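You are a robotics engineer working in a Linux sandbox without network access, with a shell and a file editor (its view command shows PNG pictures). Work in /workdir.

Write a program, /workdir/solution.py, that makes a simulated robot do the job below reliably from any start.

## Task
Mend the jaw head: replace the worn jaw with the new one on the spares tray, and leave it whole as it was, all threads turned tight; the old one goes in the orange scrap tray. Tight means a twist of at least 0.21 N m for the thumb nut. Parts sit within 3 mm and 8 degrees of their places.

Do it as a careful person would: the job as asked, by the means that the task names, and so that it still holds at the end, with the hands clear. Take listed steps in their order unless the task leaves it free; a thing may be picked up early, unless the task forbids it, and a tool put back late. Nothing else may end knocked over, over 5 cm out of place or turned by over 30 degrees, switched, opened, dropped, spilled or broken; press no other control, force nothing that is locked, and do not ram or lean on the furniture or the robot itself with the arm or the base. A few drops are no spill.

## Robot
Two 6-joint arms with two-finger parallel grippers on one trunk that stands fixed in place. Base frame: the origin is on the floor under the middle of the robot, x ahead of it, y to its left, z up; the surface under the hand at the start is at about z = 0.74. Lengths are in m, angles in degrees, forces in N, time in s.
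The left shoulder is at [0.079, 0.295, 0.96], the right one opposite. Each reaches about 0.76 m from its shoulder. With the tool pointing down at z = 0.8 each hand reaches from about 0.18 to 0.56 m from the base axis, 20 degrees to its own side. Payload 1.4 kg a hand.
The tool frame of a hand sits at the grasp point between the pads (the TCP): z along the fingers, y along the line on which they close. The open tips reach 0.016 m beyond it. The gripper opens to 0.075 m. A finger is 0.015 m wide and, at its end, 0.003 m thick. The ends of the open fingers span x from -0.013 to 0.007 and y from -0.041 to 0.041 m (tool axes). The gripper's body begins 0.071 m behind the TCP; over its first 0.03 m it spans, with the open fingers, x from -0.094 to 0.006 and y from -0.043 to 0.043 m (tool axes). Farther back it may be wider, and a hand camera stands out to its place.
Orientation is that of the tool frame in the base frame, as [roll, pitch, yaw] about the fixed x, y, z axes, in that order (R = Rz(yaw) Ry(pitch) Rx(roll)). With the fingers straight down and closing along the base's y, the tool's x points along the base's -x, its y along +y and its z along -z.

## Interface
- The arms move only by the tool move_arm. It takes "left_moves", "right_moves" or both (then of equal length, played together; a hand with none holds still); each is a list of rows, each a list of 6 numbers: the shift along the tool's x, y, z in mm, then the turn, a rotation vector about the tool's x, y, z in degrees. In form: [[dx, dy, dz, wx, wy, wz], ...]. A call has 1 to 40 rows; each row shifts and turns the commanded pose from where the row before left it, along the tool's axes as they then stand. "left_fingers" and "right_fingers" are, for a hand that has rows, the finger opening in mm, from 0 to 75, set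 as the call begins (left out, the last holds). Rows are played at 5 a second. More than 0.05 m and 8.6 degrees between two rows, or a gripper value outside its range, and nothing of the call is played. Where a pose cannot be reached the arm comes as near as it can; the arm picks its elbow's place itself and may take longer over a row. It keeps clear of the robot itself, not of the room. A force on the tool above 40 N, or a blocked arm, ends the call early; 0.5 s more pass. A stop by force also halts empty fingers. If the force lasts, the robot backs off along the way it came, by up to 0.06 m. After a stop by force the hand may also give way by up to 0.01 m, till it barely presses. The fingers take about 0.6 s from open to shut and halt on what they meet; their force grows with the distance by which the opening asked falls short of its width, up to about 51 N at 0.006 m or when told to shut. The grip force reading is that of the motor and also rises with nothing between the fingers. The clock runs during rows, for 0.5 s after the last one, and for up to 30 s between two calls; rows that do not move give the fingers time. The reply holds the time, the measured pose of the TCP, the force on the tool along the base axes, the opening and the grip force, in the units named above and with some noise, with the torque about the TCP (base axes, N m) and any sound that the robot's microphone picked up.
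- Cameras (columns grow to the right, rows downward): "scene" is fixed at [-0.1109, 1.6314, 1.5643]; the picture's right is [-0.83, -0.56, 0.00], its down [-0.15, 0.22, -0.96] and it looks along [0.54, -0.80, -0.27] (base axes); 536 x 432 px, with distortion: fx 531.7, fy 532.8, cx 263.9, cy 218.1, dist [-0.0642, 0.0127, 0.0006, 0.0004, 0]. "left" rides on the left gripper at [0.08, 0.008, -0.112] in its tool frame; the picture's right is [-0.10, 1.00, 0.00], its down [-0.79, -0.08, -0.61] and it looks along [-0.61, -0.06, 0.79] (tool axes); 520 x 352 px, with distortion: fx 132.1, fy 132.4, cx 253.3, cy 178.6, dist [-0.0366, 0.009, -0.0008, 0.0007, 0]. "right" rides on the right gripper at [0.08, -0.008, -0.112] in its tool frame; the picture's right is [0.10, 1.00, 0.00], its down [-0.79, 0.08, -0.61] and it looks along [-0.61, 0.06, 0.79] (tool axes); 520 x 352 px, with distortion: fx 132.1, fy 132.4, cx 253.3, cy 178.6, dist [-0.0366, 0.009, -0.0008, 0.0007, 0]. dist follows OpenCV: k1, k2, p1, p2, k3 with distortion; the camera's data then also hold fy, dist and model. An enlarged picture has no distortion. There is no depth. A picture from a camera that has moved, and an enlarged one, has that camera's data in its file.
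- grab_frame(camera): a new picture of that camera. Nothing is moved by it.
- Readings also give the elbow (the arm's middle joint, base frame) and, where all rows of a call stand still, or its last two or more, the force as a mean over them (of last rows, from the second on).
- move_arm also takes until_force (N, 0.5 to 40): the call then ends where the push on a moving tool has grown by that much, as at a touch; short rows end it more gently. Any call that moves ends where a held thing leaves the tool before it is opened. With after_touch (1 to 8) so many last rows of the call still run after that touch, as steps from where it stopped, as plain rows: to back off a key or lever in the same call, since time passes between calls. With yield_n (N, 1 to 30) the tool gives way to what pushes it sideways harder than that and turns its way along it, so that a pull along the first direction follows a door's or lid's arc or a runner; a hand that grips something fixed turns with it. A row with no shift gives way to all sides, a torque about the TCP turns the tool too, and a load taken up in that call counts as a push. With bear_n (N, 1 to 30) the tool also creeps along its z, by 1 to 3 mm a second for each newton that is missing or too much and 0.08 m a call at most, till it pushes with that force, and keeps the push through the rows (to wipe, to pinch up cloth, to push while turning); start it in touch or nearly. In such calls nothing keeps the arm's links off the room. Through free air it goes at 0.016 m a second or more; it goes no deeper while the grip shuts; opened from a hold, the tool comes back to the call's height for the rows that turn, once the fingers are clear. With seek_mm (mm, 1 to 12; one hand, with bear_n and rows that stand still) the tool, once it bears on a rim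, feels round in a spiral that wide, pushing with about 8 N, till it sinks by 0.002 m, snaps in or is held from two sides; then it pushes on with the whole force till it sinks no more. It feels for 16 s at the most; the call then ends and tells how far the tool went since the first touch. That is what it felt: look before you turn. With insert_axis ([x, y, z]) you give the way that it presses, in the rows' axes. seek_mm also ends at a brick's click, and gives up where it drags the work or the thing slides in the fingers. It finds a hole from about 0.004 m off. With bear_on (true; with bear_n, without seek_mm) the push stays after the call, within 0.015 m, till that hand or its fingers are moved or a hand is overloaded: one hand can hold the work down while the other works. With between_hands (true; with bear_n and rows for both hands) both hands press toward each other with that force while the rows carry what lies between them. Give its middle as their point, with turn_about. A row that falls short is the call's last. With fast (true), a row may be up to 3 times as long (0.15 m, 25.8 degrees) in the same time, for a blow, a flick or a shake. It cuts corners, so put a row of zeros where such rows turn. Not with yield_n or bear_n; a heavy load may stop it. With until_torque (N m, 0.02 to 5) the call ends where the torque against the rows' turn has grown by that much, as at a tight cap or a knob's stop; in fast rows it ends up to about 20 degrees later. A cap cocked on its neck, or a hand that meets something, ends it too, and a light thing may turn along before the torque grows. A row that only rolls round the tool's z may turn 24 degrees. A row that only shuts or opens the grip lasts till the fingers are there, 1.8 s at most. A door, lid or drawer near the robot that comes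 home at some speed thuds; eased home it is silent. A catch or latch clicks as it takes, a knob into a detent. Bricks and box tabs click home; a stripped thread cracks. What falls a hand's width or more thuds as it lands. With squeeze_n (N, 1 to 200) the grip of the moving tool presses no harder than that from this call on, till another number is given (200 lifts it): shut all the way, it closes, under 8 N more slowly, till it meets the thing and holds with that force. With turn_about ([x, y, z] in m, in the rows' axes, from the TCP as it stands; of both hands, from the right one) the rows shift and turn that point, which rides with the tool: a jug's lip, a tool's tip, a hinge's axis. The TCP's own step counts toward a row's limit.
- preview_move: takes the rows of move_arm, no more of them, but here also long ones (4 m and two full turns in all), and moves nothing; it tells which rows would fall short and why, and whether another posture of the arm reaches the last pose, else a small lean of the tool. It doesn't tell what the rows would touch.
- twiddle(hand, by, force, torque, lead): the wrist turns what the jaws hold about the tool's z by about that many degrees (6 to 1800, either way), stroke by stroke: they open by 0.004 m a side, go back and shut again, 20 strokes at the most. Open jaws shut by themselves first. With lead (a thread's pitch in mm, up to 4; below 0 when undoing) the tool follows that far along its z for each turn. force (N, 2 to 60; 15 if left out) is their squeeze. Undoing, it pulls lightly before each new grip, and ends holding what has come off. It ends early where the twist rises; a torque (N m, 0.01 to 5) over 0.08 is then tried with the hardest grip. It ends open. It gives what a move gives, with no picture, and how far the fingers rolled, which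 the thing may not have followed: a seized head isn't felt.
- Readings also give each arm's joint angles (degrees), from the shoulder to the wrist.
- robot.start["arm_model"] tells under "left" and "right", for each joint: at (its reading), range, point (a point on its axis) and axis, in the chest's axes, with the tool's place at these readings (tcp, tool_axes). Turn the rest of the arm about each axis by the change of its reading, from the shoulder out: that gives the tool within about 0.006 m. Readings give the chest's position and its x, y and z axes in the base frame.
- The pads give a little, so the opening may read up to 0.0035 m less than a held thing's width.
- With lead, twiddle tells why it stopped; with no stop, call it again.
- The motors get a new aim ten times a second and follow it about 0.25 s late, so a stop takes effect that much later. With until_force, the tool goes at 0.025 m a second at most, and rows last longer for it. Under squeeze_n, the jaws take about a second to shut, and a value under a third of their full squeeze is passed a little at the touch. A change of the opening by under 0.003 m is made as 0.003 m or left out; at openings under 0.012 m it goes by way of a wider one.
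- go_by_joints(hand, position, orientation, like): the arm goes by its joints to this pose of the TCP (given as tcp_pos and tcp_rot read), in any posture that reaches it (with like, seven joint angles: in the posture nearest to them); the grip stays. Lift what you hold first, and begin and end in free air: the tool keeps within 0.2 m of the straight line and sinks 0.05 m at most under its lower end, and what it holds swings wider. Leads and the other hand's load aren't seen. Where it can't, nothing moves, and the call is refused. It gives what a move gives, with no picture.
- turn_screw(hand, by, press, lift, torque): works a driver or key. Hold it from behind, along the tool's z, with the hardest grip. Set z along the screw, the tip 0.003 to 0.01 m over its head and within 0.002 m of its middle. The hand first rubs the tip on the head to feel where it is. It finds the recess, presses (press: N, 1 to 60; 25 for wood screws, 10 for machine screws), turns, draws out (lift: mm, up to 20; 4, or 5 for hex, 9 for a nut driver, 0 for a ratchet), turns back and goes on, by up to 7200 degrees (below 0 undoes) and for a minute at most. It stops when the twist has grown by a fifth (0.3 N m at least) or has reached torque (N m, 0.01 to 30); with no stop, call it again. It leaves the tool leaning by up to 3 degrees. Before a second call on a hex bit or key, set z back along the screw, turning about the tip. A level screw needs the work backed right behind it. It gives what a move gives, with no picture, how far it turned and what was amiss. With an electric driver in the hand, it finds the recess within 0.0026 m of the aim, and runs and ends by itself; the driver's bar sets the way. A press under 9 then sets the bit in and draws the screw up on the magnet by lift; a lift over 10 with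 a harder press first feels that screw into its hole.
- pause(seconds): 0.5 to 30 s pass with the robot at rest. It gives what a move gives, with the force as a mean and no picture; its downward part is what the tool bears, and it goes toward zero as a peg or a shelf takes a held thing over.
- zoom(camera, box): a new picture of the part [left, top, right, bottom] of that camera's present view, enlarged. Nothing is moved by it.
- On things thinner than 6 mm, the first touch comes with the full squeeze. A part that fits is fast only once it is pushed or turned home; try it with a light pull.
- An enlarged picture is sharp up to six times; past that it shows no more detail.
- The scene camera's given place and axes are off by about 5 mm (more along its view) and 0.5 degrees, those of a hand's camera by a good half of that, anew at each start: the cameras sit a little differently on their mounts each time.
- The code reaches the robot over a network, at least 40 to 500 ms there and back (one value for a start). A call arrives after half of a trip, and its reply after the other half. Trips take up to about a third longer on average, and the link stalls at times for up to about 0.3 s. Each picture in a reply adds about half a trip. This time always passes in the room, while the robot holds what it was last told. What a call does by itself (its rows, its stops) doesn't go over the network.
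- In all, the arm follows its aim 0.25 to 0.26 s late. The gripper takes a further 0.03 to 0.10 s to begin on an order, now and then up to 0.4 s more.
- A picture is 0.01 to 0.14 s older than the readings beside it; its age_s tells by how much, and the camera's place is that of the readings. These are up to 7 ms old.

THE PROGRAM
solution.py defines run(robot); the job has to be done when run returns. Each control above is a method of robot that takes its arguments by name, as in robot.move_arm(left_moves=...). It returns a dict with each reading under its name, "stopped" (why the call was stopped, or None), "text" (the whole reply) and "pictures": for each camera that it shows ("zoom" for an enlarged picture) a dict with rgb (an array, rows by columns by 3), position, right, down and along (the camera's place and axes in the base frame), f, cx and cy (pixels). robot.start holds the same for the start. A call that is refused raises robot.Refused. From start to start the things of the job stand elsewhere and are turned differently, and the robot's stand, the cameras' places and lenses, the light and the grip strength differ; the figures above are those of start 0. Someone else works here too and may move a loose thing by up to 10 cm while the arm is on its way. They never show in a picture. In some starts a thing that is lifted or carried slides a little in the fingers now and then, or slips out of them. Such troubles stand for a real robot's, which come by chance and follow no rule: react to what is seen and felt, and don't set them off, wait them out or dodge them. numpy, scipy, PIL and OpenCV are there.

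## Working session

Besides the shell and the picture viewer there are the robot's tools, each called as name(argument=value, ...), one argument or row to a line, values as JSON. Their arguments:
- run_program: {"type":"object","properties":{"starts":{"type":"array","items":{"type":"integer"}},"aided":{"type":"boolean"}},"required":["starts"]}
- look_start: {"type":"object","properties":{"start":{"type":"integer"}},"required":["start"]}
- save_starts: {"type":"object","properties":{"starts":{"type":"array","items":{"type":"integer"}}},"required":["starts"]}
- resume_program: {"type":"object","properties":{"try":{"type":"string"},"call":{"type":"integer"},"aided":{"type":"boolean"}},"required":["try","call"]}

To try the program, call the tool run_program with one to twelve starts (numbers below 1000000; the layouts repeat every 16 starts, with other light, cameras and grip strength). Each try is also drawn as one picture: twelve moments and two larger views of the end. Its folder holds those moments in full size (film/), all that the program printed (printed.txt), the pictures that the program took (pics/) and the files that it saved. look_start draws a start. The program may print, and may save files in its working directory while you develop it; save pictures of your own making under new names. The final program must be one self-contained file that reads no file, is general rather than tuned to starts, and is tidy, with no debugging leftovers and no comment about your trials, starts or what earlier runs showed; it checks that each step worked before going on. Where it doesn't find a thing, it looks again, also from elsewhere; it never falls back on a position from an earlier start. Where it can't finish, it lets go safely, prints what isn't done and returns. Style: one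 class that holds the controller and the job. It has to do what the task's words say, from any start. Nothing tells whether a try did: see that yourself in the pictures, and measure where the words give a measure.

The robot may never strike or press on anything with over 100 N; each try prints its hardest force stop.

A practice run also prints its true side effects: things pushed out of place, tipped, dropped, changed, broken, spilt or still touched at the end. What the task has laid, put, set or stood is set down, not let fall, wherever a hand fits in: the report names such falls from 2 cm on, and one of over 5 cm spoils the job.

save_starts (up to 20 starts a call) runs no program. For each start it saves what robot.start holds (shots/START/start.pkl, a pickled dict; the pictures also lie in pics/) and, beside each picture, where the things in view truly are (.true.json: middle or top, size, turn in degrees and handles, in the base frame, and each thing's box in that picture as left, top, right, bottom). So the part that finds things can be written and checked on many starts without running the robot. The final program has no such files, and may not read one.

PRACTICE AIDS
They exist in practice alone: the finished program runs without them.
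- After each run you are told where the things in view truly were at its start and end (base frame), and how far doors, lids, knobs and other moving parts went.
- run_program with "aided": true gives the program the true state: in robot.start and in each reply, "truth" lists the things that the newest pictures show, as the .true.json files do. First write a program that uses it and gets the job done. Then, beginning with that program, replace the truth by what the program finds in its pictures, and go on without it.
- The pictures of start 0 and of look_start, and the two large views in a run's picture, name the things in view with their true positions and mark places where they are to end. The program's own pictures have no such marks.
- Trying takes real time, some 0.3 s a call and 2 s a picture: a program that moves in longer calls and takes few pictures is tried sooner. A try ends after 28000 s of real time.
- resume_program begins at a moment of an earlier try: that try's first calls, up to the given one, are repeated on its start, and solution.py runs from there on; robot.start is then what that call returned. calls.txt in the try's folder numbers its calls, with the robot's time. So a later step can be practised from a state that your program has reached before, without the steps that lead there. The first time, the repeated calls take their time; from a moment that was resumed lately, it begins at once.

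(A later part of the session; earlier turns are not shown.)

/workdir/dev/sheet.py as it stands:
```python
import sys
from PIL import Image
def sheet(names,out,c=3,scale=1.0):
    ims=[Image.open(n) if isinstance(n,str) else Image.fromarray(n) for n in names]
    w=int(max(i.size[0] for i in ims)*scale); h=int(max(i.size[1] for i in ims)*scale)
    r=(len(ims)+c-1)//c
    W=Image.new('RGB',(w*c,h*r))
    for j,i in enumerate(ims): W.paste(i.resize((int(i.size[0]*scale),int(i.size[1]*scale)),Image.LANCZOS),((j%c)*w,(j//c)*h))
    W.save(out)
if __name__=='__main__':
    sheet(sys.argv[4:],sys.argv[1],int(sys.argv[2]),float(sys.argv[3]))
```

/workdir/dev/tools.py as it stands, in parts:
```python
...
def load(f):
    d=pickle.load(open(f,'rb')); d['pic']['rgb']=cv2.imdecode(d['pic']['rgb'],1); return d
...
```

```bash
cd /workdir; cat dev/job.py
```

```text
from parts import *

SIDES = ('left', 'right')
STIFFNESS = np.array([80.0, 80, 80, 10, 10, 10])
WIGGLE = np.array([0.8, 0.7, -0.9, 1.5, 1.5, 1.5])
STROKES = ((10, 85), (15, 72), (20, 60), (25, 55), (28, 48), (32, 40))
TILTS = (12, 20, 28, 36)
MAP_HALF, MAP_CELL = 450, 5


class JawHeadJob:
    """Mends the jaw head. Poses are 4 x 4 matrices in mm, in the head's own frame unless they say otherwise."""

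    def __init__(self, robot):
        self.robot = robot
        self.reading = robot.start
        self.head = frame([0, 0, 740])
        self.arms = [self.make_arm(side) for side in SIDES]
        self.worker = self.active = None
        self.sightings = []
        self.bare = np.zeros((2 * MAP_HALF // MAP_CELL + 1,) * 2, bool)
        self.trays = {}
        self.parts = {}
        for k, angle in enumerate(POCKETS):
            self.add_part(f'jaw {k + 1}', 'jaw', jaw_seat(angle))
        self.add_part('cam ring', 'ring', frame([0, 0, 56]))
        self.add_part('funnel bridge', 'bridge', frame([0, 0, 65]))
        for k, y in enumerate(STUDS):
            self.add_part(f'thumb nut {k + 1}', 'nut', frame([0, y, 73]))

    def add_part(self, name, kind, seat, pose=None):
        self.parts[name] = SimpleNamespace(name=name, kind=kind, seat=seat, pose=seat if pose is None else pose,
                                           seated=pose is None, **KINDS[kind])
        return self.parts[name]

    def make_arm(self, side):
        model, used = self.robot.start['arm_model'][side], [0, 1, 3, 4, 5, 6]
        chest = frame(np.array(self.reading['chest position']) * 1000, R=np.array(self.reading['chest axes']).T)
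        axes = np.array(model['axis'])[used] @ chest[:3, :3].T
        tcp = chest @ frame(np.array(model['tcp']) * 1000, R=np.array(model['tool_axes']).T)
        arm = SimpleNamespace(side=side, rest=np.array(model['at'])[used], limits=np.array(model['range'])[used],
                              points=apply(chest, np.array(model['point'])[used] * 1000),
                              axes=axes / np.linalg.norm(axes, axis=1)[:, None],
                              tcp=frame(tcp[:3, 3], R=Rotation.from_matrix(tcp[:3, :3]).as_matrix()),
                              offsets=np.zeros(6), fix=np.zeros(6), sag=np.zeros(6), held=None, grip=None, load=0.0,
                              finger_shots=[], measured=False)
        arm.command = self.read_pose(arm)
        arm.q = self.read_joints(arm)
        arm.lens = dict(self.robot.start['pictures'][side])
        arm.mount = arm.given_mount = inv(camera_pose(arm.lens)) @ arm.command
        return arm

    # ------------------------------------------------------------ readings

    def read_pose(self, arm):
        R = Rotation.from_euler('xyz', self.reading[arm.side + '_tcp_rot'], degrees=True).as_matrix()
        return frame(np.array(self.reading[arm.side + '_tcp_pos']) * 1000, R=R)

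    def read_joints(self, arm):
        return inverse(arm, self.read_pose(arm), np.array(self.reading[arm.side + '_joint angles'])[[0, 1, 3, 4, 5, 6]])[0]

    def gap(self, arm):
        return self.reading[arm.side + '_finger_gap'] * 1000

    def modelled(self, arm, q):
        return inv(self.head) @ forward(arm, q + arm.offsets)[0]

    def tool(self, arm):
        """Where the tool truly is, as far as the readings and the last look tell."""
        return nudged(self.modelled(arm, self.read_joints(arm)), arm.fix)

    def droop(self, arm, q):
        """How far the soft joints give under the weight in the hand (degrees)."""
        if not arm.load:
            return np.zeros(6)
        T, J = forward(arm, q)
        force = np.array([0, 0, -arm.load])
        moment = np.cross(T[:3, :3] @ apply(arm.grip, arm.held.middle), force)
        return np.degrees((np.degrees(J[:3].T @ force) + J[3:].T @ moment) / 1000 / STIFFNESS)

    def aim(self, arm):
        """Where the tool should come to rest with its present command."""
        return nudged(self.modelled(arm, arm.q + self.droop(arm, arm.q)), arm.fix + arm.sag)

    def lag(self, arm):
        return difference(self.tool(arm), self.aim(arm))

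    def camera(self, arm):
        return self.tool(arm) @ inv(arm.mount)

    def azimuth(self, arm, point):
        d = np.asarray(point)[:3] - apply(inv(self.head), arm.points[0])
        return np.degrees(np.arctan2(d[1], d[0]))

    def span(self, arm, point):
        return np.linalg.norm((np.asarray(point)[:3] - apply(inv(self.head), arm.points[0]))[:2])

    def place_of(self, part):
        return next((self.tool(arm) @ arm.grip for arm in self.arms if arm.held is part), part.pose)

    # ------------------------------------------------------------ moving

    def solve(self, arm, T, near=None):
        """Motor angles that bring the tool to T, and the room left to the joints' limits."""
        if near is None:
            swing = wrap(self.azimuth(arm, T[:3, 3]) + heading(self.head))
            roll = wrap(bearing(T) + heading(self.head) - swing)
            near = np.array([swing * arm.axes[0, 2], 25, 70, 60, 90, roll * np.sign(arm.axes[5, 2])])
        q, room = inverse(arm, self.head @ nudged(T, -arm.fix - arm.sag), near + arm.offsets)
        return q - arm.offsets - self.droop(arm, q), room

    def play(self, arm, path, fingers=None, **options):
        """Sends the arm through a list of motor angles; tells whether it got to the end."""
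        whole = True
        for start in range(0, len(path), 40):
            rows, pose = [], arm.command
            for q in path[start:start + 40]:
                step = forward(arm, q)[0]
                rows.append([float(v) for v in twist(inv(pose) @ step)])
                pose = step
            if fingers is not None:
                options[arm.side + '_fingers'] = float(fingers)
            self.reading = self.robot.move_arm(**{arm.side + '_moves': rows}, **options)
            arm.command, arm.q = pose, q
            if self.reading['stopped'] or 'out of reach' in self.reading['text']:
                arm.command, arm.q, whole = self.read_pose(arm), self.read_joints(arm), False
                break
        if arm.held is not None and self.gap(arm) < arm.held.width - 5:
            part = self.let_go(arm)
            raise RuntimeError(f'the {part.name} slipped out of the fingers')
        return whole

    def line(self, arm, poses, speed=30.0, spin=7.5):
        """Motor angles along straight lines through the poses; the wrist turns the way that stays within its range."""
        path, q, A = [], arm.q, self.aim(arm)
        for B in poses:
            out = [self.azimuth(arm, T[:3, 3]) for T in (A, B)]
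            swing = wrap(bearing(B) - out[1]) - wrap(bearing(A) - out[0]) + wrap(out[1] - out[0])
            rest = difference(frame(yaw=-swing) @ B, A)[3:]
            shift = B[:3, 3] - A[:3, 3]
            n = int(np.ceil(max(np.linalg.norm(shift) / speed, np.hypot(swing, np.linalg.norm(rest)) / spin, 1e-3)))
            for s in np.arange(1, n + 1) / n:
                R = frame(yaw=s * swing) @ turn(s * rest) @ A
                q, room = self.solve(arm, frame(A[:3, 3] + s * shift, R=R[:3, :3]), q)
                if room < -4:
                    raise RuntimeError(f'the {arm.side} arm does not reach far enough')
                path.append(q)
            A = B
        return path

    def move(self, arm, *poses, settle=False, speed=30.0, fingers=None, **options):
        """A settled move ends with a dying wiggle, which leaves every joint in the middle of its friction and play."""
        path = self.line(arm, poses, speed)
        path.append(path[-1])
        if settle:
            path += [path[-1] + WIGGLE * size * (-1) ** k for k, size in enumerate(np.linspace(1.5, 0.2, 16))] + [path[-1]] * 2
        done = self.play(arm, path, fingers, **options)
        if done and settle:
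            lag = self.lag(arm)
            arm.sag = arm.sag + lag * (1.0 if np.linalg.norm(lag[:3]) > 2.0 else 0.4)
        return done

    def set_fingers(self, arm, opening, rows=4, **options):
        self.play(arm, [arm.q] * rows, opening, **options)

    def in_base(self, arm, x, y, z, yaw, tilt):
        """A pose given in the base frame, with y and yaw counted toward the arm's own side."""
        out = 1 if arm.side == 'left' else -1
        return inv(self.head) @ pointing([x, out * y, z], out * yaw, tilt)

    def travel(self, arm, goal, **options):
        """Up to a safe height, across and down; the other arm makes way first."""
        if self.active is not arm:
            other, self.active = self.active, None
            if other is not None:
                self.park(other)
            self.active = arm
        start = self.aim(arm)
        ends = [raised(T, max(0, 135 - T[2, 3])) for T in (start, goal)]
        near = np.linalg.norm((goal - start)[:2, 3]) < 15 and abs(wrap(bearing(goal) - bearing(start))) < 10
        return self.move(arm, *([] if near else ends), goal, **options)

    def park(self, arm):
        start = self.aim(arm)
        self.move(arm, raised(start, max(0, 150 - start[2, 3])), self.in_base(arm, 290, 400, 960, 10, 20))

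    # ------------------------------------------------------------ looking

    def snap(self, arm, points, least=44.0):
        """An enlarged picture that takes in the points."""
        P = apply(inv(self.camera(arm)), points)
        uv = pixels(arm.lens, P[P[:, 2] > 15] if (P[:, 2] > 15).any() else np.array([[0, 0, 1.0]]))
        size = np.array(arm.lens['rgb'].shape[1::-1], float)
        low, high = np.clip(uv.min(0), 0, size), np.clip(uv.max(0), 0, size)
        half = size / size[0] * np.clip(((high - low + 6) / 2 * size[0] / size).max(), least, size[0] / 2)
        middle = np.clip((low + high) / 2, half, size - half)
        box = [int(round(v)) for v in (*(middle - half), *(middle + half))]
        return self.robot.zoom(camera=arm.side, box=box)['pictures']['zoom']

    def wide(self, arm):
        return self.robot.grab_frame(camera=arm.side)['pictures'][arm.side]

    def blockers(self, arm, part=None):
        """The solids, in the camera's frame, that may hide the part, or else the head."""
        view = inv(self.camera(arm))
        solids = moved_solids(gripper_solids(self.gap(arm)), arm.mount)
        if part is not None:
            solids += moved_solids(BASE['solids'], view)
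        for other in self.parts.values():
            if other is not part and other.pose is not None and (part is not None or not other.seated):
                solids += moved_solids(other.shape['solids'], view @ self.place_of(other))
        return solids

    def head_shape(self):
        return merge((BASE, np.eye(4)), *[(p.shape, p.pose) for p in self.parts.values() if p.seated])

    def best_fit(self, pic, view, s, guesses, blockers, radius, step, **options):
        """The best of the fits that start from the search's likeliest poses: pose (world), share, count."""
        reach = float(np.clip(1.2 * step * pic['f'] / max(40, (view @ guesses[0])[2, 3]), 3, 12))
        fits = [refine([(pic, s)], view @ T, blockers, reach, **options) for T in search(pic, view, s, guesses, radius, step, blockers)]
        T, share, count = max(fits, key=lambda f: f[1] * f[2] / (f[2] + 15), default=(view @ guesses[0], 0.0, 0))
        return inv(view) @ T, share, count

    def look_at_head(self, arm, doubt=0.0, note=False):
        """Measures where the tool truly is from a picture of the head."""
        s = self.head_shape()
        pic = self.snap(arm, prism_corners(rect(-62, 78, -100, 100), 0, 90))
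        view, blockers = inv(self.camera(arm)), self.blockers(arm)
        T, share, count = refine([(pic, s)], view, blockers, 7)
        if share < 0.75 or doubt:
            guesses = [frame([0, 0, z], yaw) for z in (-9, 0, 9) for yaw in (-4, 0, 4)]
            found, *quality = self.best_fit(pic, view, s, guesses, blockers, max(doubt, 16), 4)
            if quality[0] > share:
                T, (share, count) = view @ found, quality
        self.log('head', arm.side, round(share, 2), count, twist(inv(view) @ T))
        self.show('head', pic, T, s, blockers)
        if share < 0.66 or count < 100:
            return None
        q = self.read_joints(arm)
        if note:
            self.sightings.append((arm, q, inv(T)))
            self.calibrate()
        arm.fix = difference(inv(T) @ arm.mount, self.modelled(arm, q))
        return pic

    def look_at_fingers(self, arm):
        """Measures how the camera sits on the hand."""
        gap = self.gap(arm)
        pic = self.snap(arm, apply(self.tool(arm), [[6, y * (gap / 2 + 14), z] for y in (-1, 1) for z in (26, -42)]))
        arm.finger_shots.append((pic, finger_shape(gap)))
        starts = [arm.mount] + [arm.given_mount @ frame(d) for d in ([3, 0, -4], [-3, 0, 4], [3, 0, 2], [-3, 0, -2], [0, 3, 0], [0, -3, 0])]
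        fits = [refine(arm.finger_shots, T, reach=12, give=(3, 3, 4, .3, .3, .3), anchor=arm.given_mount) for T in starts]
        arm.mount, share, _ = max(fits, key=lambda f: f[1])
        self.log('fingers', arm.side, round(share, 2), twist(inv(arm.given_mount) @ arm.mount))
        return share

    def measure(self, arm, part, give=None):
        """Fits the part's pose in a close picture; tells whether it was found about where it was expected."""
        held = arm.held is part
        view, blockers, guess = inv(self.camera(arm)), self.blockers(arm, part), self.place_of(part)
        give = np.array(give or ((5, 5, 5, 5, 5, 5) if held else (8, 8, 5, 1, 1, 8)), float)
        if part.kind == 'nut':
            give[5] = 0.01
        corners = apply(guess, part.shape['edges'][:, :3])
        pic = self.snap(arm, np.vstack([corners + d for d in 6 * np.vstack([np.eye(3), -np.eye(3)])]))
        T, share, count = refine([(pic, part.shape)], view @ guess, blockers, 10, give)
        if share < 0.8:
            swings = (0,) if part.kind == 'nut' else (-8, 0, 8)
            guesses = [raised(guess, z) @ frame(yaw=a) for z in (-8, -4, 0, 4, 8) for a in swings]
            found, *quality = self.best_fit(pic, view, part.shape, guesses, blockers, min(14, 2 * give[0]), 2, give=give)
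            if quality[0] > share + 0.03:
                T, (share, count) = view @ found, quality
        self.log('measure', part.name, round(share, 2), count, twist(inv(view @ guess) @ T), 'at', twist(inv(view) @ T))
        self.show(part.name, pic, T, part.shape, blockers)
        if share < 0.6 or count < 20:
            return False
        part.pose = inv(view) @ T
        if held:
            arm.grip = inv(arm.mount) @ T
        return True

    def calibrate(self):
        """Fits the head's place and the joints' offsets to all sightings of the head."""
        def misfit(x):
            head = frame(x[:3], x[3])
            rows = [x[4:] / 2.0, [(x[2] - 740) / 5.0]]
            for arm, q, camera in self.sightings:
                offsets = x[4 + 6 * SIDES.index(arm.side):][:6]
                rows.append(difference(head @ camera @ arm.mount, forward(arm, q + offsets)[0]) / [1, 1, 1, .2, .2, .2])
            return np.concatenate(rows)

        x = least_squares(misfit, np.r_[self.head[:3, 3], heading(self.head), self.arms[0].offsets, self.arms[1].offsets], method='lm').x
        self.head = frame(x[:3], x[3])
        for k, arm in enumerate(self.arms):
            arm.offsets, arm.fix = x[4 + 6 * k:10 + 6 * k], np.zeros(6)
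        self.log('calib', x, np.abs(misfit(x)[13:]).max())

    # ------------------------------------------------------------ getting to know the bench

    def find_head(self):
        """Looks over the table for the red base plate and checks each red patch against the head's shape."""
        s = self.head_shape()
        for arm in self.arms:
            self.move(arm, self.in_base(arm, 330, 230, 990, -10, 22))
        for y, yaw in ((230, -10), (330, 15), (160, -35)):
            for arm in self.arms:
                self.move(arm, self.in_base(arm, 330, y, 990, yaw, 22))
            patches_seen = []
            for arm in self.arms:
                red = patches(self.wide(arm), self.camera(arm), 'red', [450, 0], 520, 20, cell=5, join=45)
                patches_seen += [(self.span(arm, p), arm, p) for p, area in red if 3000 < area < 40000 and self.span(arm, p) < 620]
            for _, arm, p in sorted(patches_seen, key=lambda f: f[0])[:3]:
                pic = self.snap(arm, prism_corners(rect(-135, 135, -135, 135), 0, 60) + [p[0], p[1], 0])
                view, blockers = inv(self.camera(arm)), self.blockers(arm)
                found, share, count = self.best_fit(pic, view, s, [frame([p[0], p[1], 0], a) for a in range(0, 360, 6)], blockers, 54, 6)
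                guesses = [frame([*found[:2, 3], z], heading(found) + a) for z in (-20, -10, 0, 10, 20) for a in (-3, 0, 3)]
                found, share, count = max((found, share, count), self.best_fit(pic, view, s, guesses, blockers, 28, 4), key=lambda f: f[1])
                self.log('find', arm.side, p, share, count, twist(found))
                self.show('find', pic, view @ found, s, blockers)
                if share > 0.66 and count > 150:
                    self.sightings.append((arm, self.read_joints(arm), inv(view @ found)))
                    self.head = self.head @ frame([*found[:2, 3], 0], heading(found))
                    self.calibrate()
                    return
        raise RuntimeError('the jaw head was not found')

    def study_head(self, arm):
        """Looks at the head from several sides, which gives the errors of this arm and of its camera."""
        reach, out = self.span(arm, np.zeros(3)), self.azimuth(arm, np.zeros(3))
        if reach < 530:
            stands = [(-40, 0, 190, 0, 20), (0, 10, 160, 50, 20), (0, -10, 160, -50, 20), (-90, 0, 150, 0, 15)]
        else:
            stands = [(430 - reach, 0, 220, 0, 20), (470 - reach, -50, 170, 20, 28), (440 - reach, 60, 170, -25, 22)]
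        seen, share = 0, 0.0
        for k, (x, y, z, yaw, tilt) in enumerate(stands):
            self.travel(arm, frame(yaw=out) @ pointing([x, y, z], yaw, tilt), settle=True, fingers=(60, 30, 45, 75)[k])
            share = self.look_at_fingers(arm)
            seen += self.look_at_head(arm, doubt=0 if seen else 40, note=True) is not None
        if seen < 2 or share < 0.5:
            raise RuntimeError(f'the {arm.side} hand could not be measured against the head')
        self.sightings = [s for s in self.sightings if s[0] is not arm] + [s for s in self.sightings if s[0] is arm][-seen:]
        self.calibrate()
        arm.measured = True

    def survey(self):
        self.find_head()
        self.worker, self.active = sorted(self.arms, key=lambda arm: self.span(arm, np.zeros(3)))
        self.study_head(self.worker)

    # ------------------------------------------------------------ handling parts

    def close_on(self, arm, part, squeeze=200):
        """Shuts the fingers; tells whether they hold the part as they should."""
        self.set_fingers(arm, 0, 6, squeeze_n=squeeze)
        if abs(self.gap(arm) - part.width + 0.4) > 2.0:
            self.state(arm, 'BAD GRIP')
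            self.set_fingers(arm, part.width + 14)
            return False
        if part.kind == 'nut':
            part.pose = frame(part.pose[:3, 3], bearing(self.tool(arm)))
        arm.held, arm.grip = part, inv(self.tool(arm)) @ part.pose
        return True

    def let_go(self, arm):
        part, part.pose = arm.held, self.place_of(arm.held)
        arm.held, arm.load = None, 0.0
        return part

    def sight(self, arm, part):
        return self.look_at_head(arm) is not None if part.seated else self.measure(arm, part)

    def take(self, arm, part, grasp):
        """Picks the part up; grasp is the tool's pose in the part's frame."""
        goal = part.pose @ grasp
        self.travel(arm, raised(goal, max(30, 72 - goal[2, 3])), settle=True, fingers=part.width + 18)
        for attempt in range(4):
            if not self.sight(arm, part):
                raise RuntimeError(f'the {part.name} is not where it was')
            off = difference(self.tool(arm), part.pose @ grasp)
            if np.linalg.norm(off[:3]) < 1.0 + 0.5 * attempt and np.linalg.norm(off[3:]) < 2.0:
                break
            self.move(arm, part.pose @ grasp, settle=True, speed=12)
        self.state(arm, 'round')
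        if not self.close_on(arm, part):
            raise RuntimeError(f'the fingers did not get hold of the {part.name}')
        start, rise = self.tool(arm), part.entry + 10 if part.seated else 15
        arm.load, part.seated = part.weight, False
        self.move(arm, start, raised(start, rise), speed=3)
        self.state(arm, 'lifted')

    def set_down(self, arm, pose):
        """Sets the held part down on whatever lies at the pose's height, and lifts the hand clear."""
        part = arm.held
        self.travel(arm, raised(pose, 16) @ inv(arm.grip), settle=True)
        self.measure(arm, part)
        goal = pose @ inv(arm.grip)
        self.move(arm, raised(goal, 8), raised(goal, -4), speed=4)
        arm.load = 0.0
        for depth in (8, 14, 20):
            self.move(arm, raised(goal, -depth), speed=4)
            self.state(arm, 'down')
            if self.lag(arm)[2] > 4:
                break
        self.release(arm)
        return self.measure(arm, part)

    def release(self, arm):
        self.move(arm, raised(self.tool(arm), -1))
        part = self.let_go(arm)
        self.set_fingers(arm, part.width + 16)
        self.move(arm, raised(self.aim(arm), 32), speed=8, settle=True)

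    def line_up(self, arm, pose):
        """Holds the part at the pose, by looking at it and at the head in turn."""
        part = arm.held
        for attempt in range(6):
            self.move(arm, pose @ inv(arm.grip), settle=True, speed=8)
            if self.look_at_head(arm) is None or not self.measure(arm, part):
                continue
            off = difference(part.pose, pose)
            self.log('line up', off)
            if np.linalg.norm(off[:2]) < 0.4 + 0.1 * attempt and abs(off[2]) < 1.5 and np.abs(off[3:]).max() < 0.5 + 0.2 * attempt:
                return

    def press_home(self, arm, pose, depth):
        """Lowers the held part toward the pose and on beyond it, shaking it a little."""
        goal = pose @ inv(arm.grip)
        path = self.line(arm, [raised(goal, -depth)], speed=1.0)
        self.play(arm, [q + WIGGLE * 0.6 * (-1) ** k for k, q in enumerate(path + [path[-1]] * 4)] + [path[-1]] * 2)

    def fit(self, arm):
        """Puts the held part into its seat on the head."""
        part = arm.held
        self.travel(arm, raised(part.seat, part.entry + 16) @ inv(arm.grip), settle=True)
        self.look_at_head(arm)
        self.measure(arm, part)
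        for attempt in range(6):
            self.line_up(arm, raised(part.seat, part.entry + 4))
            self.press_home(arm, part.seat, 10)
            self.state(arm, 'pressed')
            if self.look_at_head(arm) is not None and self.measure(arm, part):
                off = difference(part.pose, part.seat)
                self.log('fit', attempt, off)
                if np.linalg.norm(off[:2]) < 2 and off[2] < 2 and np.linalg.norm(off[3:]) < 3:
                    break
        else:
            raise RuntimeError(f'the {part.name} does not go into its seat')
        arm.load = 0.0
        self.release(arm)
        self.look_at_head(arm)
        self.measure(arm, part, (3, 3, 3, 3, 3, 3))
        self.log('seated', difference(part.pose, part.seat))
        part.seated, part.pose = True, part.seat

    # ------------------------------------------------------------ the thumb nuts

    def stroke_plan(self, arm, nut):
        """The tilt and half the swing of the widest strokes that the arm has room for."""
        out = self.azimuth(arm, nut.seat[:3, 3])

        def room(tilt, half):
            return min(self.solve(arm, nut.seat @ pointing([0, 0, z], out + a, tilt))[1] for a in (-half, 0, half) for z in (5, 45))

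        return out, *next((s for s in STROKES if room(*s) > 13), max(STROKES, key=lambda s: room(*s)))

    def log(self, *a):
        pass

    def show(self, *a):
        pass

    def state(self, *a):
        pass
```

```bash
cd /workdir; cat dev/x2.py; cat dev/x3.py; grep -n "def undo" -A48 runs/008_start8/solution.py | cut -c1-200; ls runs; ls shots | head -30; ls shots/0 shots/0/pics
```

```text
@guarded
def run(robot):
    j = Dbg(robot, BLOB); j.survey(); arm = j.worker; j.checkpoint('survey')
    for name, spot in (('thumb nut 1', (-130, -90)), ('thumb nut 2', (-130, 150))):
        nut = j.parts[name]; j.undo(nut)
        out, tilt, half = j.stroke_plan(arm, nut)
        j.move(arm, pointing(nut.seat[:3, 3] + [0, 0, 45], out, tilt), settle=True); j.state(arm, 'held')
        j.look_at_head(arm); j.measure(arm, nut, (4, 4, 4, 5, 5, .01)); j.checkpoint(name + ' off')
        pose = j.tool(arm) @ arm.grip
        j.set_down(arm, frame([*spot, 0], heading(pose)))
    j.checkpoint('nuts')
    b = j.parts['funnel bridge']; j.lift_off(b, pointing([0, 0, 20], 0, 22), 60); j.checkpoint('bridge off')
    j.set_down(arm, frame([-215, 30, 0])); j.checkpoint('bridge')
    for k, (x, y, z, yaw, tilt) in enumerate([(20, 0, 110, 0, 20), (10, 10, 110, 55, 22), (10, -20, 110, -70, 22), (70, 0, 130, -15, 35)]):
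        j.travel(arm, pointing([x, y, z], yaw, tilt), settle=True, fingers=75); j.look_at_head(arm)
        for tag, pts in (('ringtop', prism_corners(rect(-50, 50, -50, 50), 56, 64)), ('stud', prism_corners(rect(-15, 15, 55, 85), 60, 90))):
            pic = j.snap(arm, pts); j.show(tag, pic, inv(j.camera(arm)), j.head_shape(), j.blockers(arm))
    r = j.parts['cam ring']; j.lift_off(r, pointing([-79, 0, 22], -80, 20), 34); j.checkpoint('ring off')
    j.set_down(arm, frame([-90, 260, 0], 0)); j.checkpoint('ring')
    for k, (x, y, z, yaw, tilt) in enumerate([(20, 0, 100, 0, 20), (10, 10, 100, 45, 22), (10, -20, 100, -45, 22), (70, 0, 120, -15, 35), (-20, -30, 90, -90, 25), (-40, 0, 80, 10, 25)]):
        j.travel(arm, pointing([x, y, z], yaw, tilt), settle=True, fingers=75); j.look_at_head(arm)
        pic = j.snap(arm, prism_corners(rect(-42, 42, -42, 42), 20, 63)); j.show('jaws', pic, inv(j.camera(arm)), j.head_shape(), j.blockers(arm))
    j.checkpoint('end')
@guarded
def run(robot):
    j = Dbg(robot, BLOB); arm = j.worker; P = j.parts
    worn = P['jaw 3']
    j.take(arm, worn, pointing(worn.pad, 180, 20)); j.checkpoint('worn out')
    j.set_down(arm, frame([-165, -170, 0], 90 + 0))
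    for k, (x, y, z, yaw, tilt) in enumerate([(-21, -21, 75, 45, 20), (-21, -21, 85, 0, 20), (-21, -21, 85, 80, 12)]):
        j.travel(arm, pointing([x, y, z], yaw, tilt), settle=True, fingers=75); j.look_at_head(arm)
        pic = j.snap(arm, apply(worn.seat, prism_corners(rect(-30, 25, -20, 20), 0, 10))); j.show('pocket', pic, inv(j.camera(arm)), j.head_shape(), j.blockers(arm))
    j.take(arm, worn, pointing(worn.pad, 180, 20)); j.fit(arm); j.checkpoint('jaw in')
    r = P['cam ring']; j.take(arm, r, pointing(r.pad, -80, 20)); j.fit(arm); j.checkpoint('ring on')
    b = P['funnel bridge']; j.take(arm, b, pointing(b.pad, 0, 20)); j.fit(arm); j.checkpoint('bridge on')
    n = P['thumb nut 1']; out, tilt, half = j.stroke_plan(arm, n)
    j.take(arm, n, pointing(n.pad, j.azimuth(arm, n.pose[:3, 3]) - heading(n.pose), tilt))
    seat = frame(n.seat[:3, 3], out + half)
    j.travel(arm, raised(seat, 28) @ inv(arm.grip), settle=True); j.look_at_head(arm); j.measure(arm, n)
    j.line_up(arm, raised(seat, 16)); j.checkpoint('nut lined')
    j.press_home(arm, raised(seat, 8), 10); j.state(arm, 'pressed'); j.look_at_head(arm); j.measure(arm, n); j.checkpoint('nut pressed')
750:    def undo(self, nut):
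751-        arm = self.worker
752-        out, tilt, half = self.stroke_plan(arm, nut)
753-        self.log('strokes', tilt, half)
754-
755-        def arc(start, end, rise=0.0):
756-            return [pointing(nut.pose[:3, 3] + [0, 0, 9 + rise], out + a, tilt) for a in np.linspace(start, end, int(abs(end - start) / 7) + 1)]
757-
758-        self.travel(arm, arc(-half, -half, 25)[0], settle=True, fingers=44)
759-        self.look_at_head(arm)
760-        nut.seated = False
761-        for stroke in range(45):
762-            if stroke % 4 == 0:
763-                self.move(arm, arc(-half, -half)[0], settle=True)
764-                self.look_at_head(arm)
765-                self.measure(arm, nut, (.3, .3, 5, .01, .01, .01))
766-                nut.pose = frame([*nut.seat[:2, 3], nut.pose[2, 3]])
767-                self.move(arm, arc(-half, -half)[0])
768-            self.close_on(arm, nut)
769-            start = self.tool(arm)[2, 3]
770-            self.state(arm, 'shut')
771-            self.move(arm, arc(-half, -half, 15)[0], *arc(-half, half, 15), speed=8)
772-            self.state(arm, 'turned')
773-            if self.tool(arm)[2, 3] - start > 4:
774-                self.move(arm, arc(half, half, 30)[0], speed=8)
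775-                self.state(arm, 'pulled')
776-                if self.tool(arm)[2, 3] - start > 16:
777-                    return
778-            self.move(arm, arc(half, half)[0])
779-            self.set_fingers(arm, 44, 2)
780-            arm.held = None
781-            nut.pose = raised(nut.pose, 1.3 * half / 180)
782-            self.move(arm, *arc(half, -half))
783-        raise Trouble(f'the {nut.name} does not come off')
784-
785-    def lift_off(self, part, grasp, opening):
786-        arm = self.worker
787-        self.travel(arm, raised(part.pose @ grasp, 30), settle=True, fingers=opening)
788-        self.look_at_head(arm)
789-        self.move(arm, part.pose @ grasp, settle=True)
790-        self.look_at_head(arm)
791-        self.move(arm, part.pose @ grasp, settle=True)
792-        self.state(arm, 'round')
793-        self.close_on(arm, part, 200)
794-        self.state(arm, 'shut')
795-        start = self.aim(arm)
796-        for rise in (8, 16, 24, 34, 45):
797-            self.move(arm, raised(start, rise), speed=4)
798-            self.state(arm, 'lift')
002_start1
003_start8
004_start8
005_start0
005_start1
005_start14
005_start3
005_start4
005_start6
006_start0
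006_start4
006_start6
007_start8
008_start8
009_start8
010_start8
011_start8
0
1
10
11
12
13
14
15
2
3
4
5
6
7
8
9
shots/0:
pics
start.pkl

shots/0/pics:
000_left.json
000_left.png
000_left.true.json
000_right.json
000_right.png
000_right.true.json
000_scene.json
000_scene.png
000_scene.true.json
```

```bash
cd /workdir
python3 - <<'E'
import json,glob,pickle,numpy as np
for s in range(16):
    d={}
    for f in glob.glob(f'shots/{s}/pics/*.true.json'):
        j=json.load(open(f))
        for t in (j if isinstance(j,list) else j.get('things',j)):
            d[t['name']]=t
    if s==0:
        for k,v in d.items(): print(k,{a:b for a,b in v.items() if a!='name'})
    print(s,[(k,[round(x*1000) for x in (v.get('middle') or v.get('top'))[:2]],v.get('turn')) for k,v in d.items() if not k.startswith(('jaw ','thumb','cam','funnel'))])
st=pickle.load(open('shots/0/start.pkl','rb')); print(st['arm_model']['left']['range'], st['arm_model']['right']['range'])
E
python3 dev/sheet.py /tmp/s.png 2 1.5 shots/0/pics/000_scene.png shots/3/pics/000_scene.png shots/0/pics/000_right.png shots/3/pics/000_right.png
```

```text
jaw {'centre': [0.466, -0.165, 0.765], 'size': [0.034, 0.02, 0.043], 'yaw': -14.0, 'tilt': 0, 'foot_top_z': [0.744, 0.787], 'box': [133, 177, 149, 192]}
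cam ring {'centre': [0.508, 0.18, 0.812], 'size': [0.107, 0.142, 0.032], 'yaw': -90.0, 'tilt': 0, 'foot_top_z': [0.796, 0.828], 'box': [231, 167, 264, 205]}
funnel bridge {'centre': [0.525, 0.18, 0.82], 'size': [0.172, 0.042, 0.03], 'yaw': -90.0, 'tilt': 0, 'foot_top_z': [0.805, 0.835], 'box': [223, 184, 277, 205]}
thumb nut {'centre': [0.525, 0.11, 0.82], 'size': [0.031, 0.031, 0.014], 'yaw': -90.0, 'tilt': 0, 'foot_top_z': [0.813, 0.827], 'box': [223, 195, 231, 205]}
orange scrap tray {'top': [0.64, -0.12, 0.744], 'size': [0.142, 0.112], 'yaw': -90.0}
spares tray {'centre': [0.47, -0.166, 0.748], 'size': [0.13, 0.11, 0.016], 'yaw': -104.0, 'tilt': 0, 'foot_top_z': [0.74, 0.756], 'box': [114, 167, 168, 197]}Traceback (most recent call last):
  File "<stdin>", line 10, in <module>
TypeError: 'NoneType' object is not subscriptable
```

View /tmp/s.png

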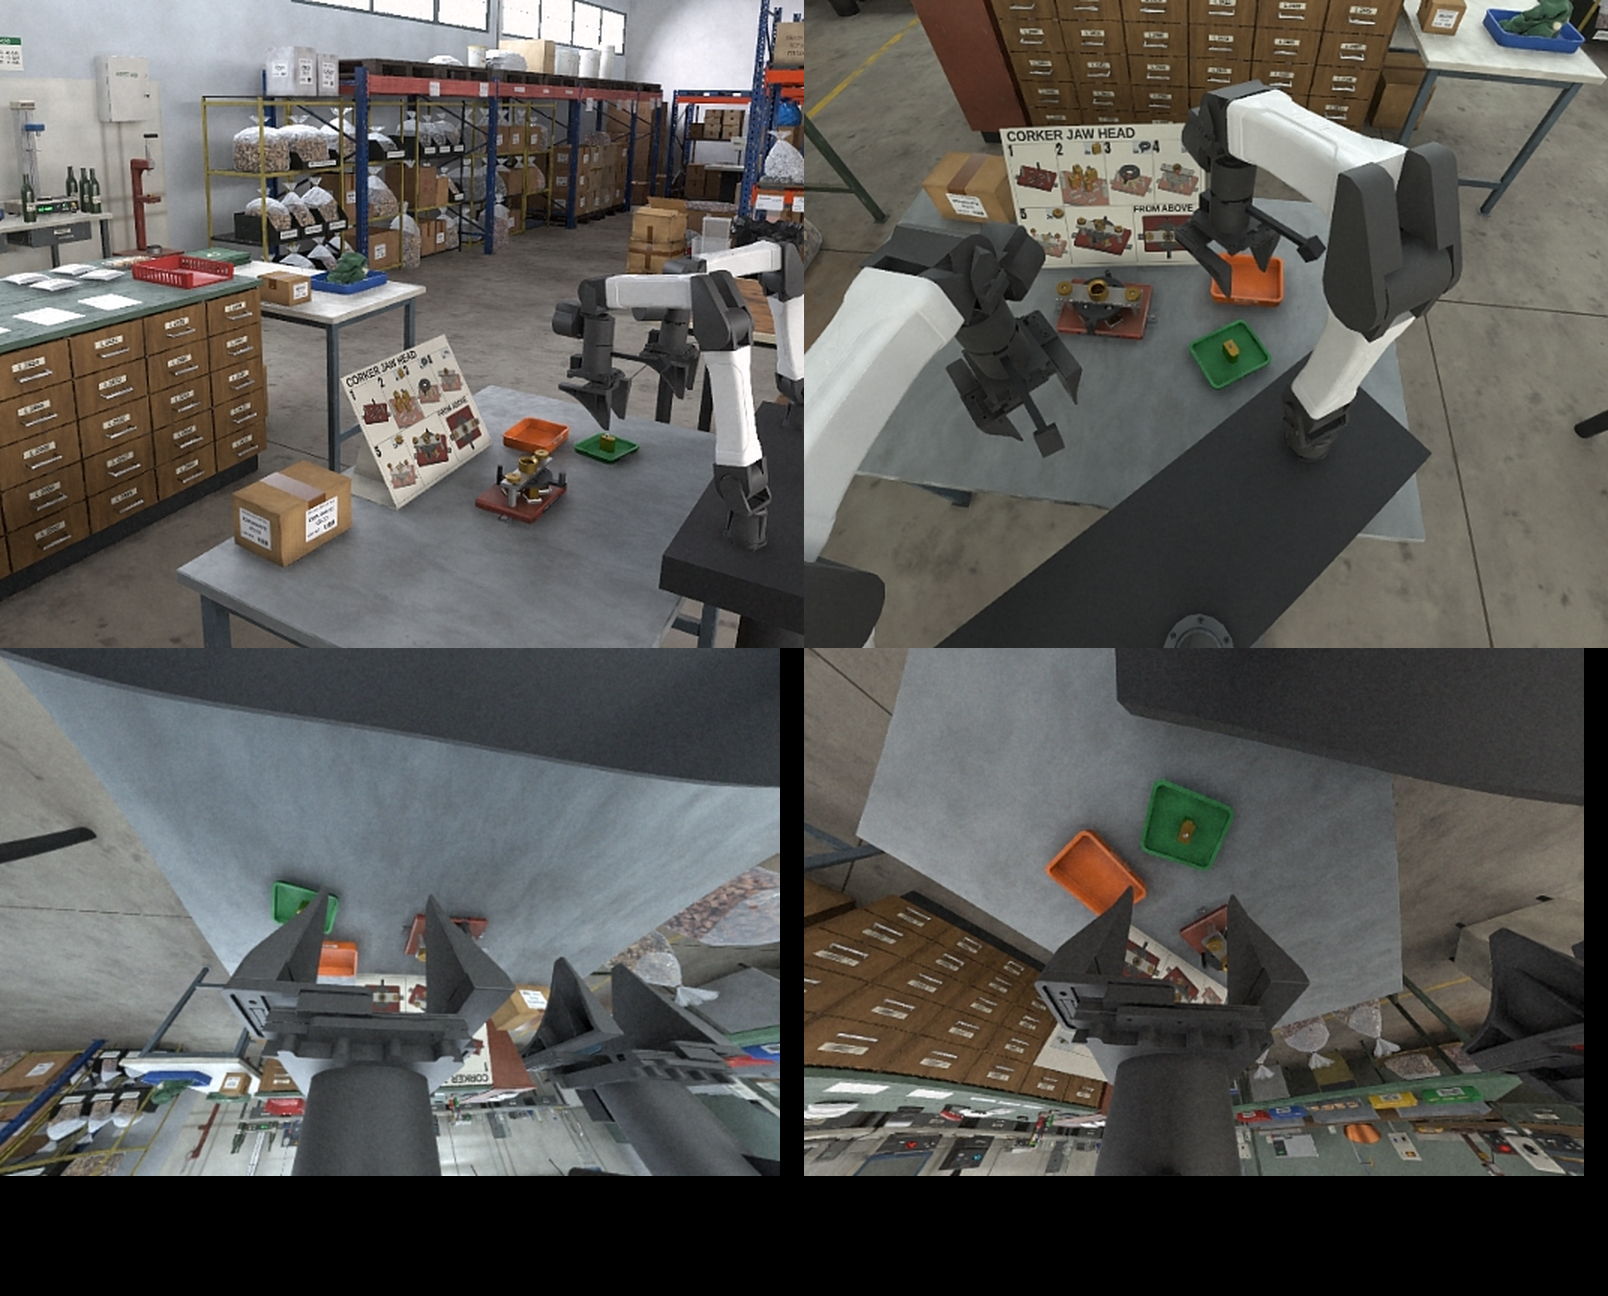

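```bash
cd /workdir; python3 - <<'E'
import json,glob,pickle,numpy as np
for s in range(16):
    d={}
    for f in glob.glob(f'shots/{s}/pics/*.true.json'):
        j=json.load(open(f))
        for t in (j if isinstance(j,list) else j.get('things',j)):
            p=t.get('centre') or t.get('top')
            if t['name']=='jaw' and p[2]>0.775: continue
            d[t['name']]=([round(x*1000) for x in p[:2]],t.get('yaw'))
    print(s,{k[:8]:v for k,v in d.items() if not k.startswith(('thumb','cam'))})
st=pickle.load(open('shots/0/start.pkl','rb')); print(st['arm_model']['left']['range'], st['arm_model']['right']['range']); print(st['text'][-1500:])
E
python3 dev/sheet.py /tmp/s.png 4 0.9 $(for s in 1 2 4 5 6 7 9 10 11 12 13 15; do echo shots/$s/pics/000_right.png; done)
```

```text
0 {'jaw': ([466, -165], -14.0), 'funnel b': ([525, 180], -90.0), 'orange s': ([640, -120], -90.0), 'spares t': ([470, -166], -104.0)}
1 {'jaw': ([410, -182], 36.0), 'funnel b': ([525, 130], -90.0), 'worn jaw': ([504, 109], -135.0), 'orange s': ([640, -170], -90.0), 'spares t': ([413, -180], -54.0)}
2 {'jaw': ([489, -110], -17.0), 'funnel b': ([525, 130], -90.0), 'worn jaw': ([504, 109], -135.0), 'orange s': ([640, -170], -90.0), 'spares t': ([493, -111], -107.0)}
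3 {'jaw': ([285, -349], -10.0), 'funnel b': ([534, -209], -135.0), 'worn jaw': ([504, -209], 180.0), 'orange s': ([403, -502], -135.0), 'spares t': ([289, -350], -100.0), 'scrap tr': ([403, -502], -135.0)}
4 {'jaw': ([477, -76], -21.0), 'funnel b': ([525, 230], -90.0), 'worn jaw': ([504, 209], -135.0), 'orange s': ([640, -70], -90.0), 'spares t': ([481, -77], -111.0), 'scrap tr': ([640, -70], -90.0)}
5 {'jaw': ([483, -87], 15.0), 'funnel b': ([525, 130], -90.0), 'worn jaw': ([504, 109], -135.0), 'spares t': ([487, -86], -75.0)}
6 {'jaw': ([394, -192], 19.0), 'funnel b': ([525, 130], -90.0), 'worn jaw': ([504, 109], -135.0), 'orange s': ([640, -170], -90.0), 'spares t': ([397, -191], -71.0)}
7 {'jaw': ([462, -107], 16.0), 'funnel b': ([525, 180], -90.0), 'worn jaw': ([504, 159], -135.0), 'orange s': ([640, -120], -90.0), 'spares t': ([465, -106], -74.0)}
8 {'jaw': ([493, -149], -10.0), 'funnel b': ([525, 130], -90.0), 'worn jaw': ([504, 109], -135.0), 'orange s': ([640, -170], -90.0), 'spares t': ([497, -149], -100.0)}
9 {'jaw': ([452, -198], -30.0), 'funnel b': ([525, 130], -90.0), 'orange s': ([640, -170], -90.0), 'spares t': ([455, -200], -120.0)}
10 {'jaw': ([444, -112], -5.0), 'funnel b': ([525, 130], -90.0), 'orange s': ([640, -170], -90.0), 'spares t': ([448, -112], -95.0)}
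11 {'jaw': ([491, -105], 1.0), 'funnel b': ([525, 180], -90.0), 'worn jaw': ([504, 159], -135.0), 'orange s': ([640, -120], -90.0), 'spares t': ([495, -105], -89.0), 'scrap tr': ([640, -120], -90.0)}
12 {'jaw': ([413, -185], 10.0), 'funnel b': ([525, 130], -90.0), 'orange s': ([640, -170], -90.0), 'spares t': ([417, -184], -80.0)}
13 {'jaw': ([448, -175], -2.0), 'funnel b': ([525, 130], -90.0), 'worn jaw': ([504, 109], -135.0), 'orange s': ([640, -170], -90.0), 'spares t': ([452, -175], -92.0)}
14 {'jaw': ([463, -69], -5.0), 'funnel b': ([525, 130], -90.0), 'worn jaw': ([504, 109], -135.0), 'orange s': ([640, -170], -90.0), 'spares t': ([466, -69], -95.0), 'leaflet': ([749, 199], -85.0)}
15 {'jaw': ([435, -190], 38.0), 'funnel b': ([525, 130], -90.0), 'worn jaw': ([504, 109], -135.0), 'orange s': ([640, -170], -90.0), 'spares t': ([438, -187], -52.0)}
[[-148.0, 173.0], [-88.0, 118.0], [0.0, 0.0], [2.0, 175.0], [-88.0, 88.0], [2.0, 178.0], [-118.0, 118.0]] [[-148.0, 173.0], [-88.0, 118.0], [0.0, 0.0], [2.0, 175.0], [-88.0, 88.0], [2.0, 178.0], [-118.0, 118.0]]
clock: 0.0
left_tcp_pos: [0.3332, 0.2145, 0.9918]
left_tcp_rot: [179.6, 0.3, 180.0]
left_ft_force: [0.4, -0.7, -0.1]
left_ft_torque: [0.0, -0.01, -0.05]
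left_finger_gap: 0.0749
left_finger_force: 0.1
left_joint angles: [15.3, 12.3, 0.0, 88.2, 79.4, 90.5, 15.3]
left_elbow: [0.1329, 0.28, 1.218]
right_tcp_pos: [0.2678, -0.0437, 0.9925]
right_tcp_rot: [-179.8, -0.4, -179.9]
right_ft_force: [-0.3, 0.2, -0.3]
right_ft_torque: [0.04, -0.02, 0.0]
right_finger_gap: 0.0749
right_finger_force: 0.1
right_joint angles: [45.4, 20.0, 0.0, 78.2, 82.3, 89.9, 45.3]
right_elbow: [0.1369, -0.221, 1.2081]
chest position: [-0.0002, 0.0, 0.96]
chest axes: [[1.0, -0.0004, 0.0], [0.0004, 1.0, 0.0], [0.0, 0.0, 1.0]]
```

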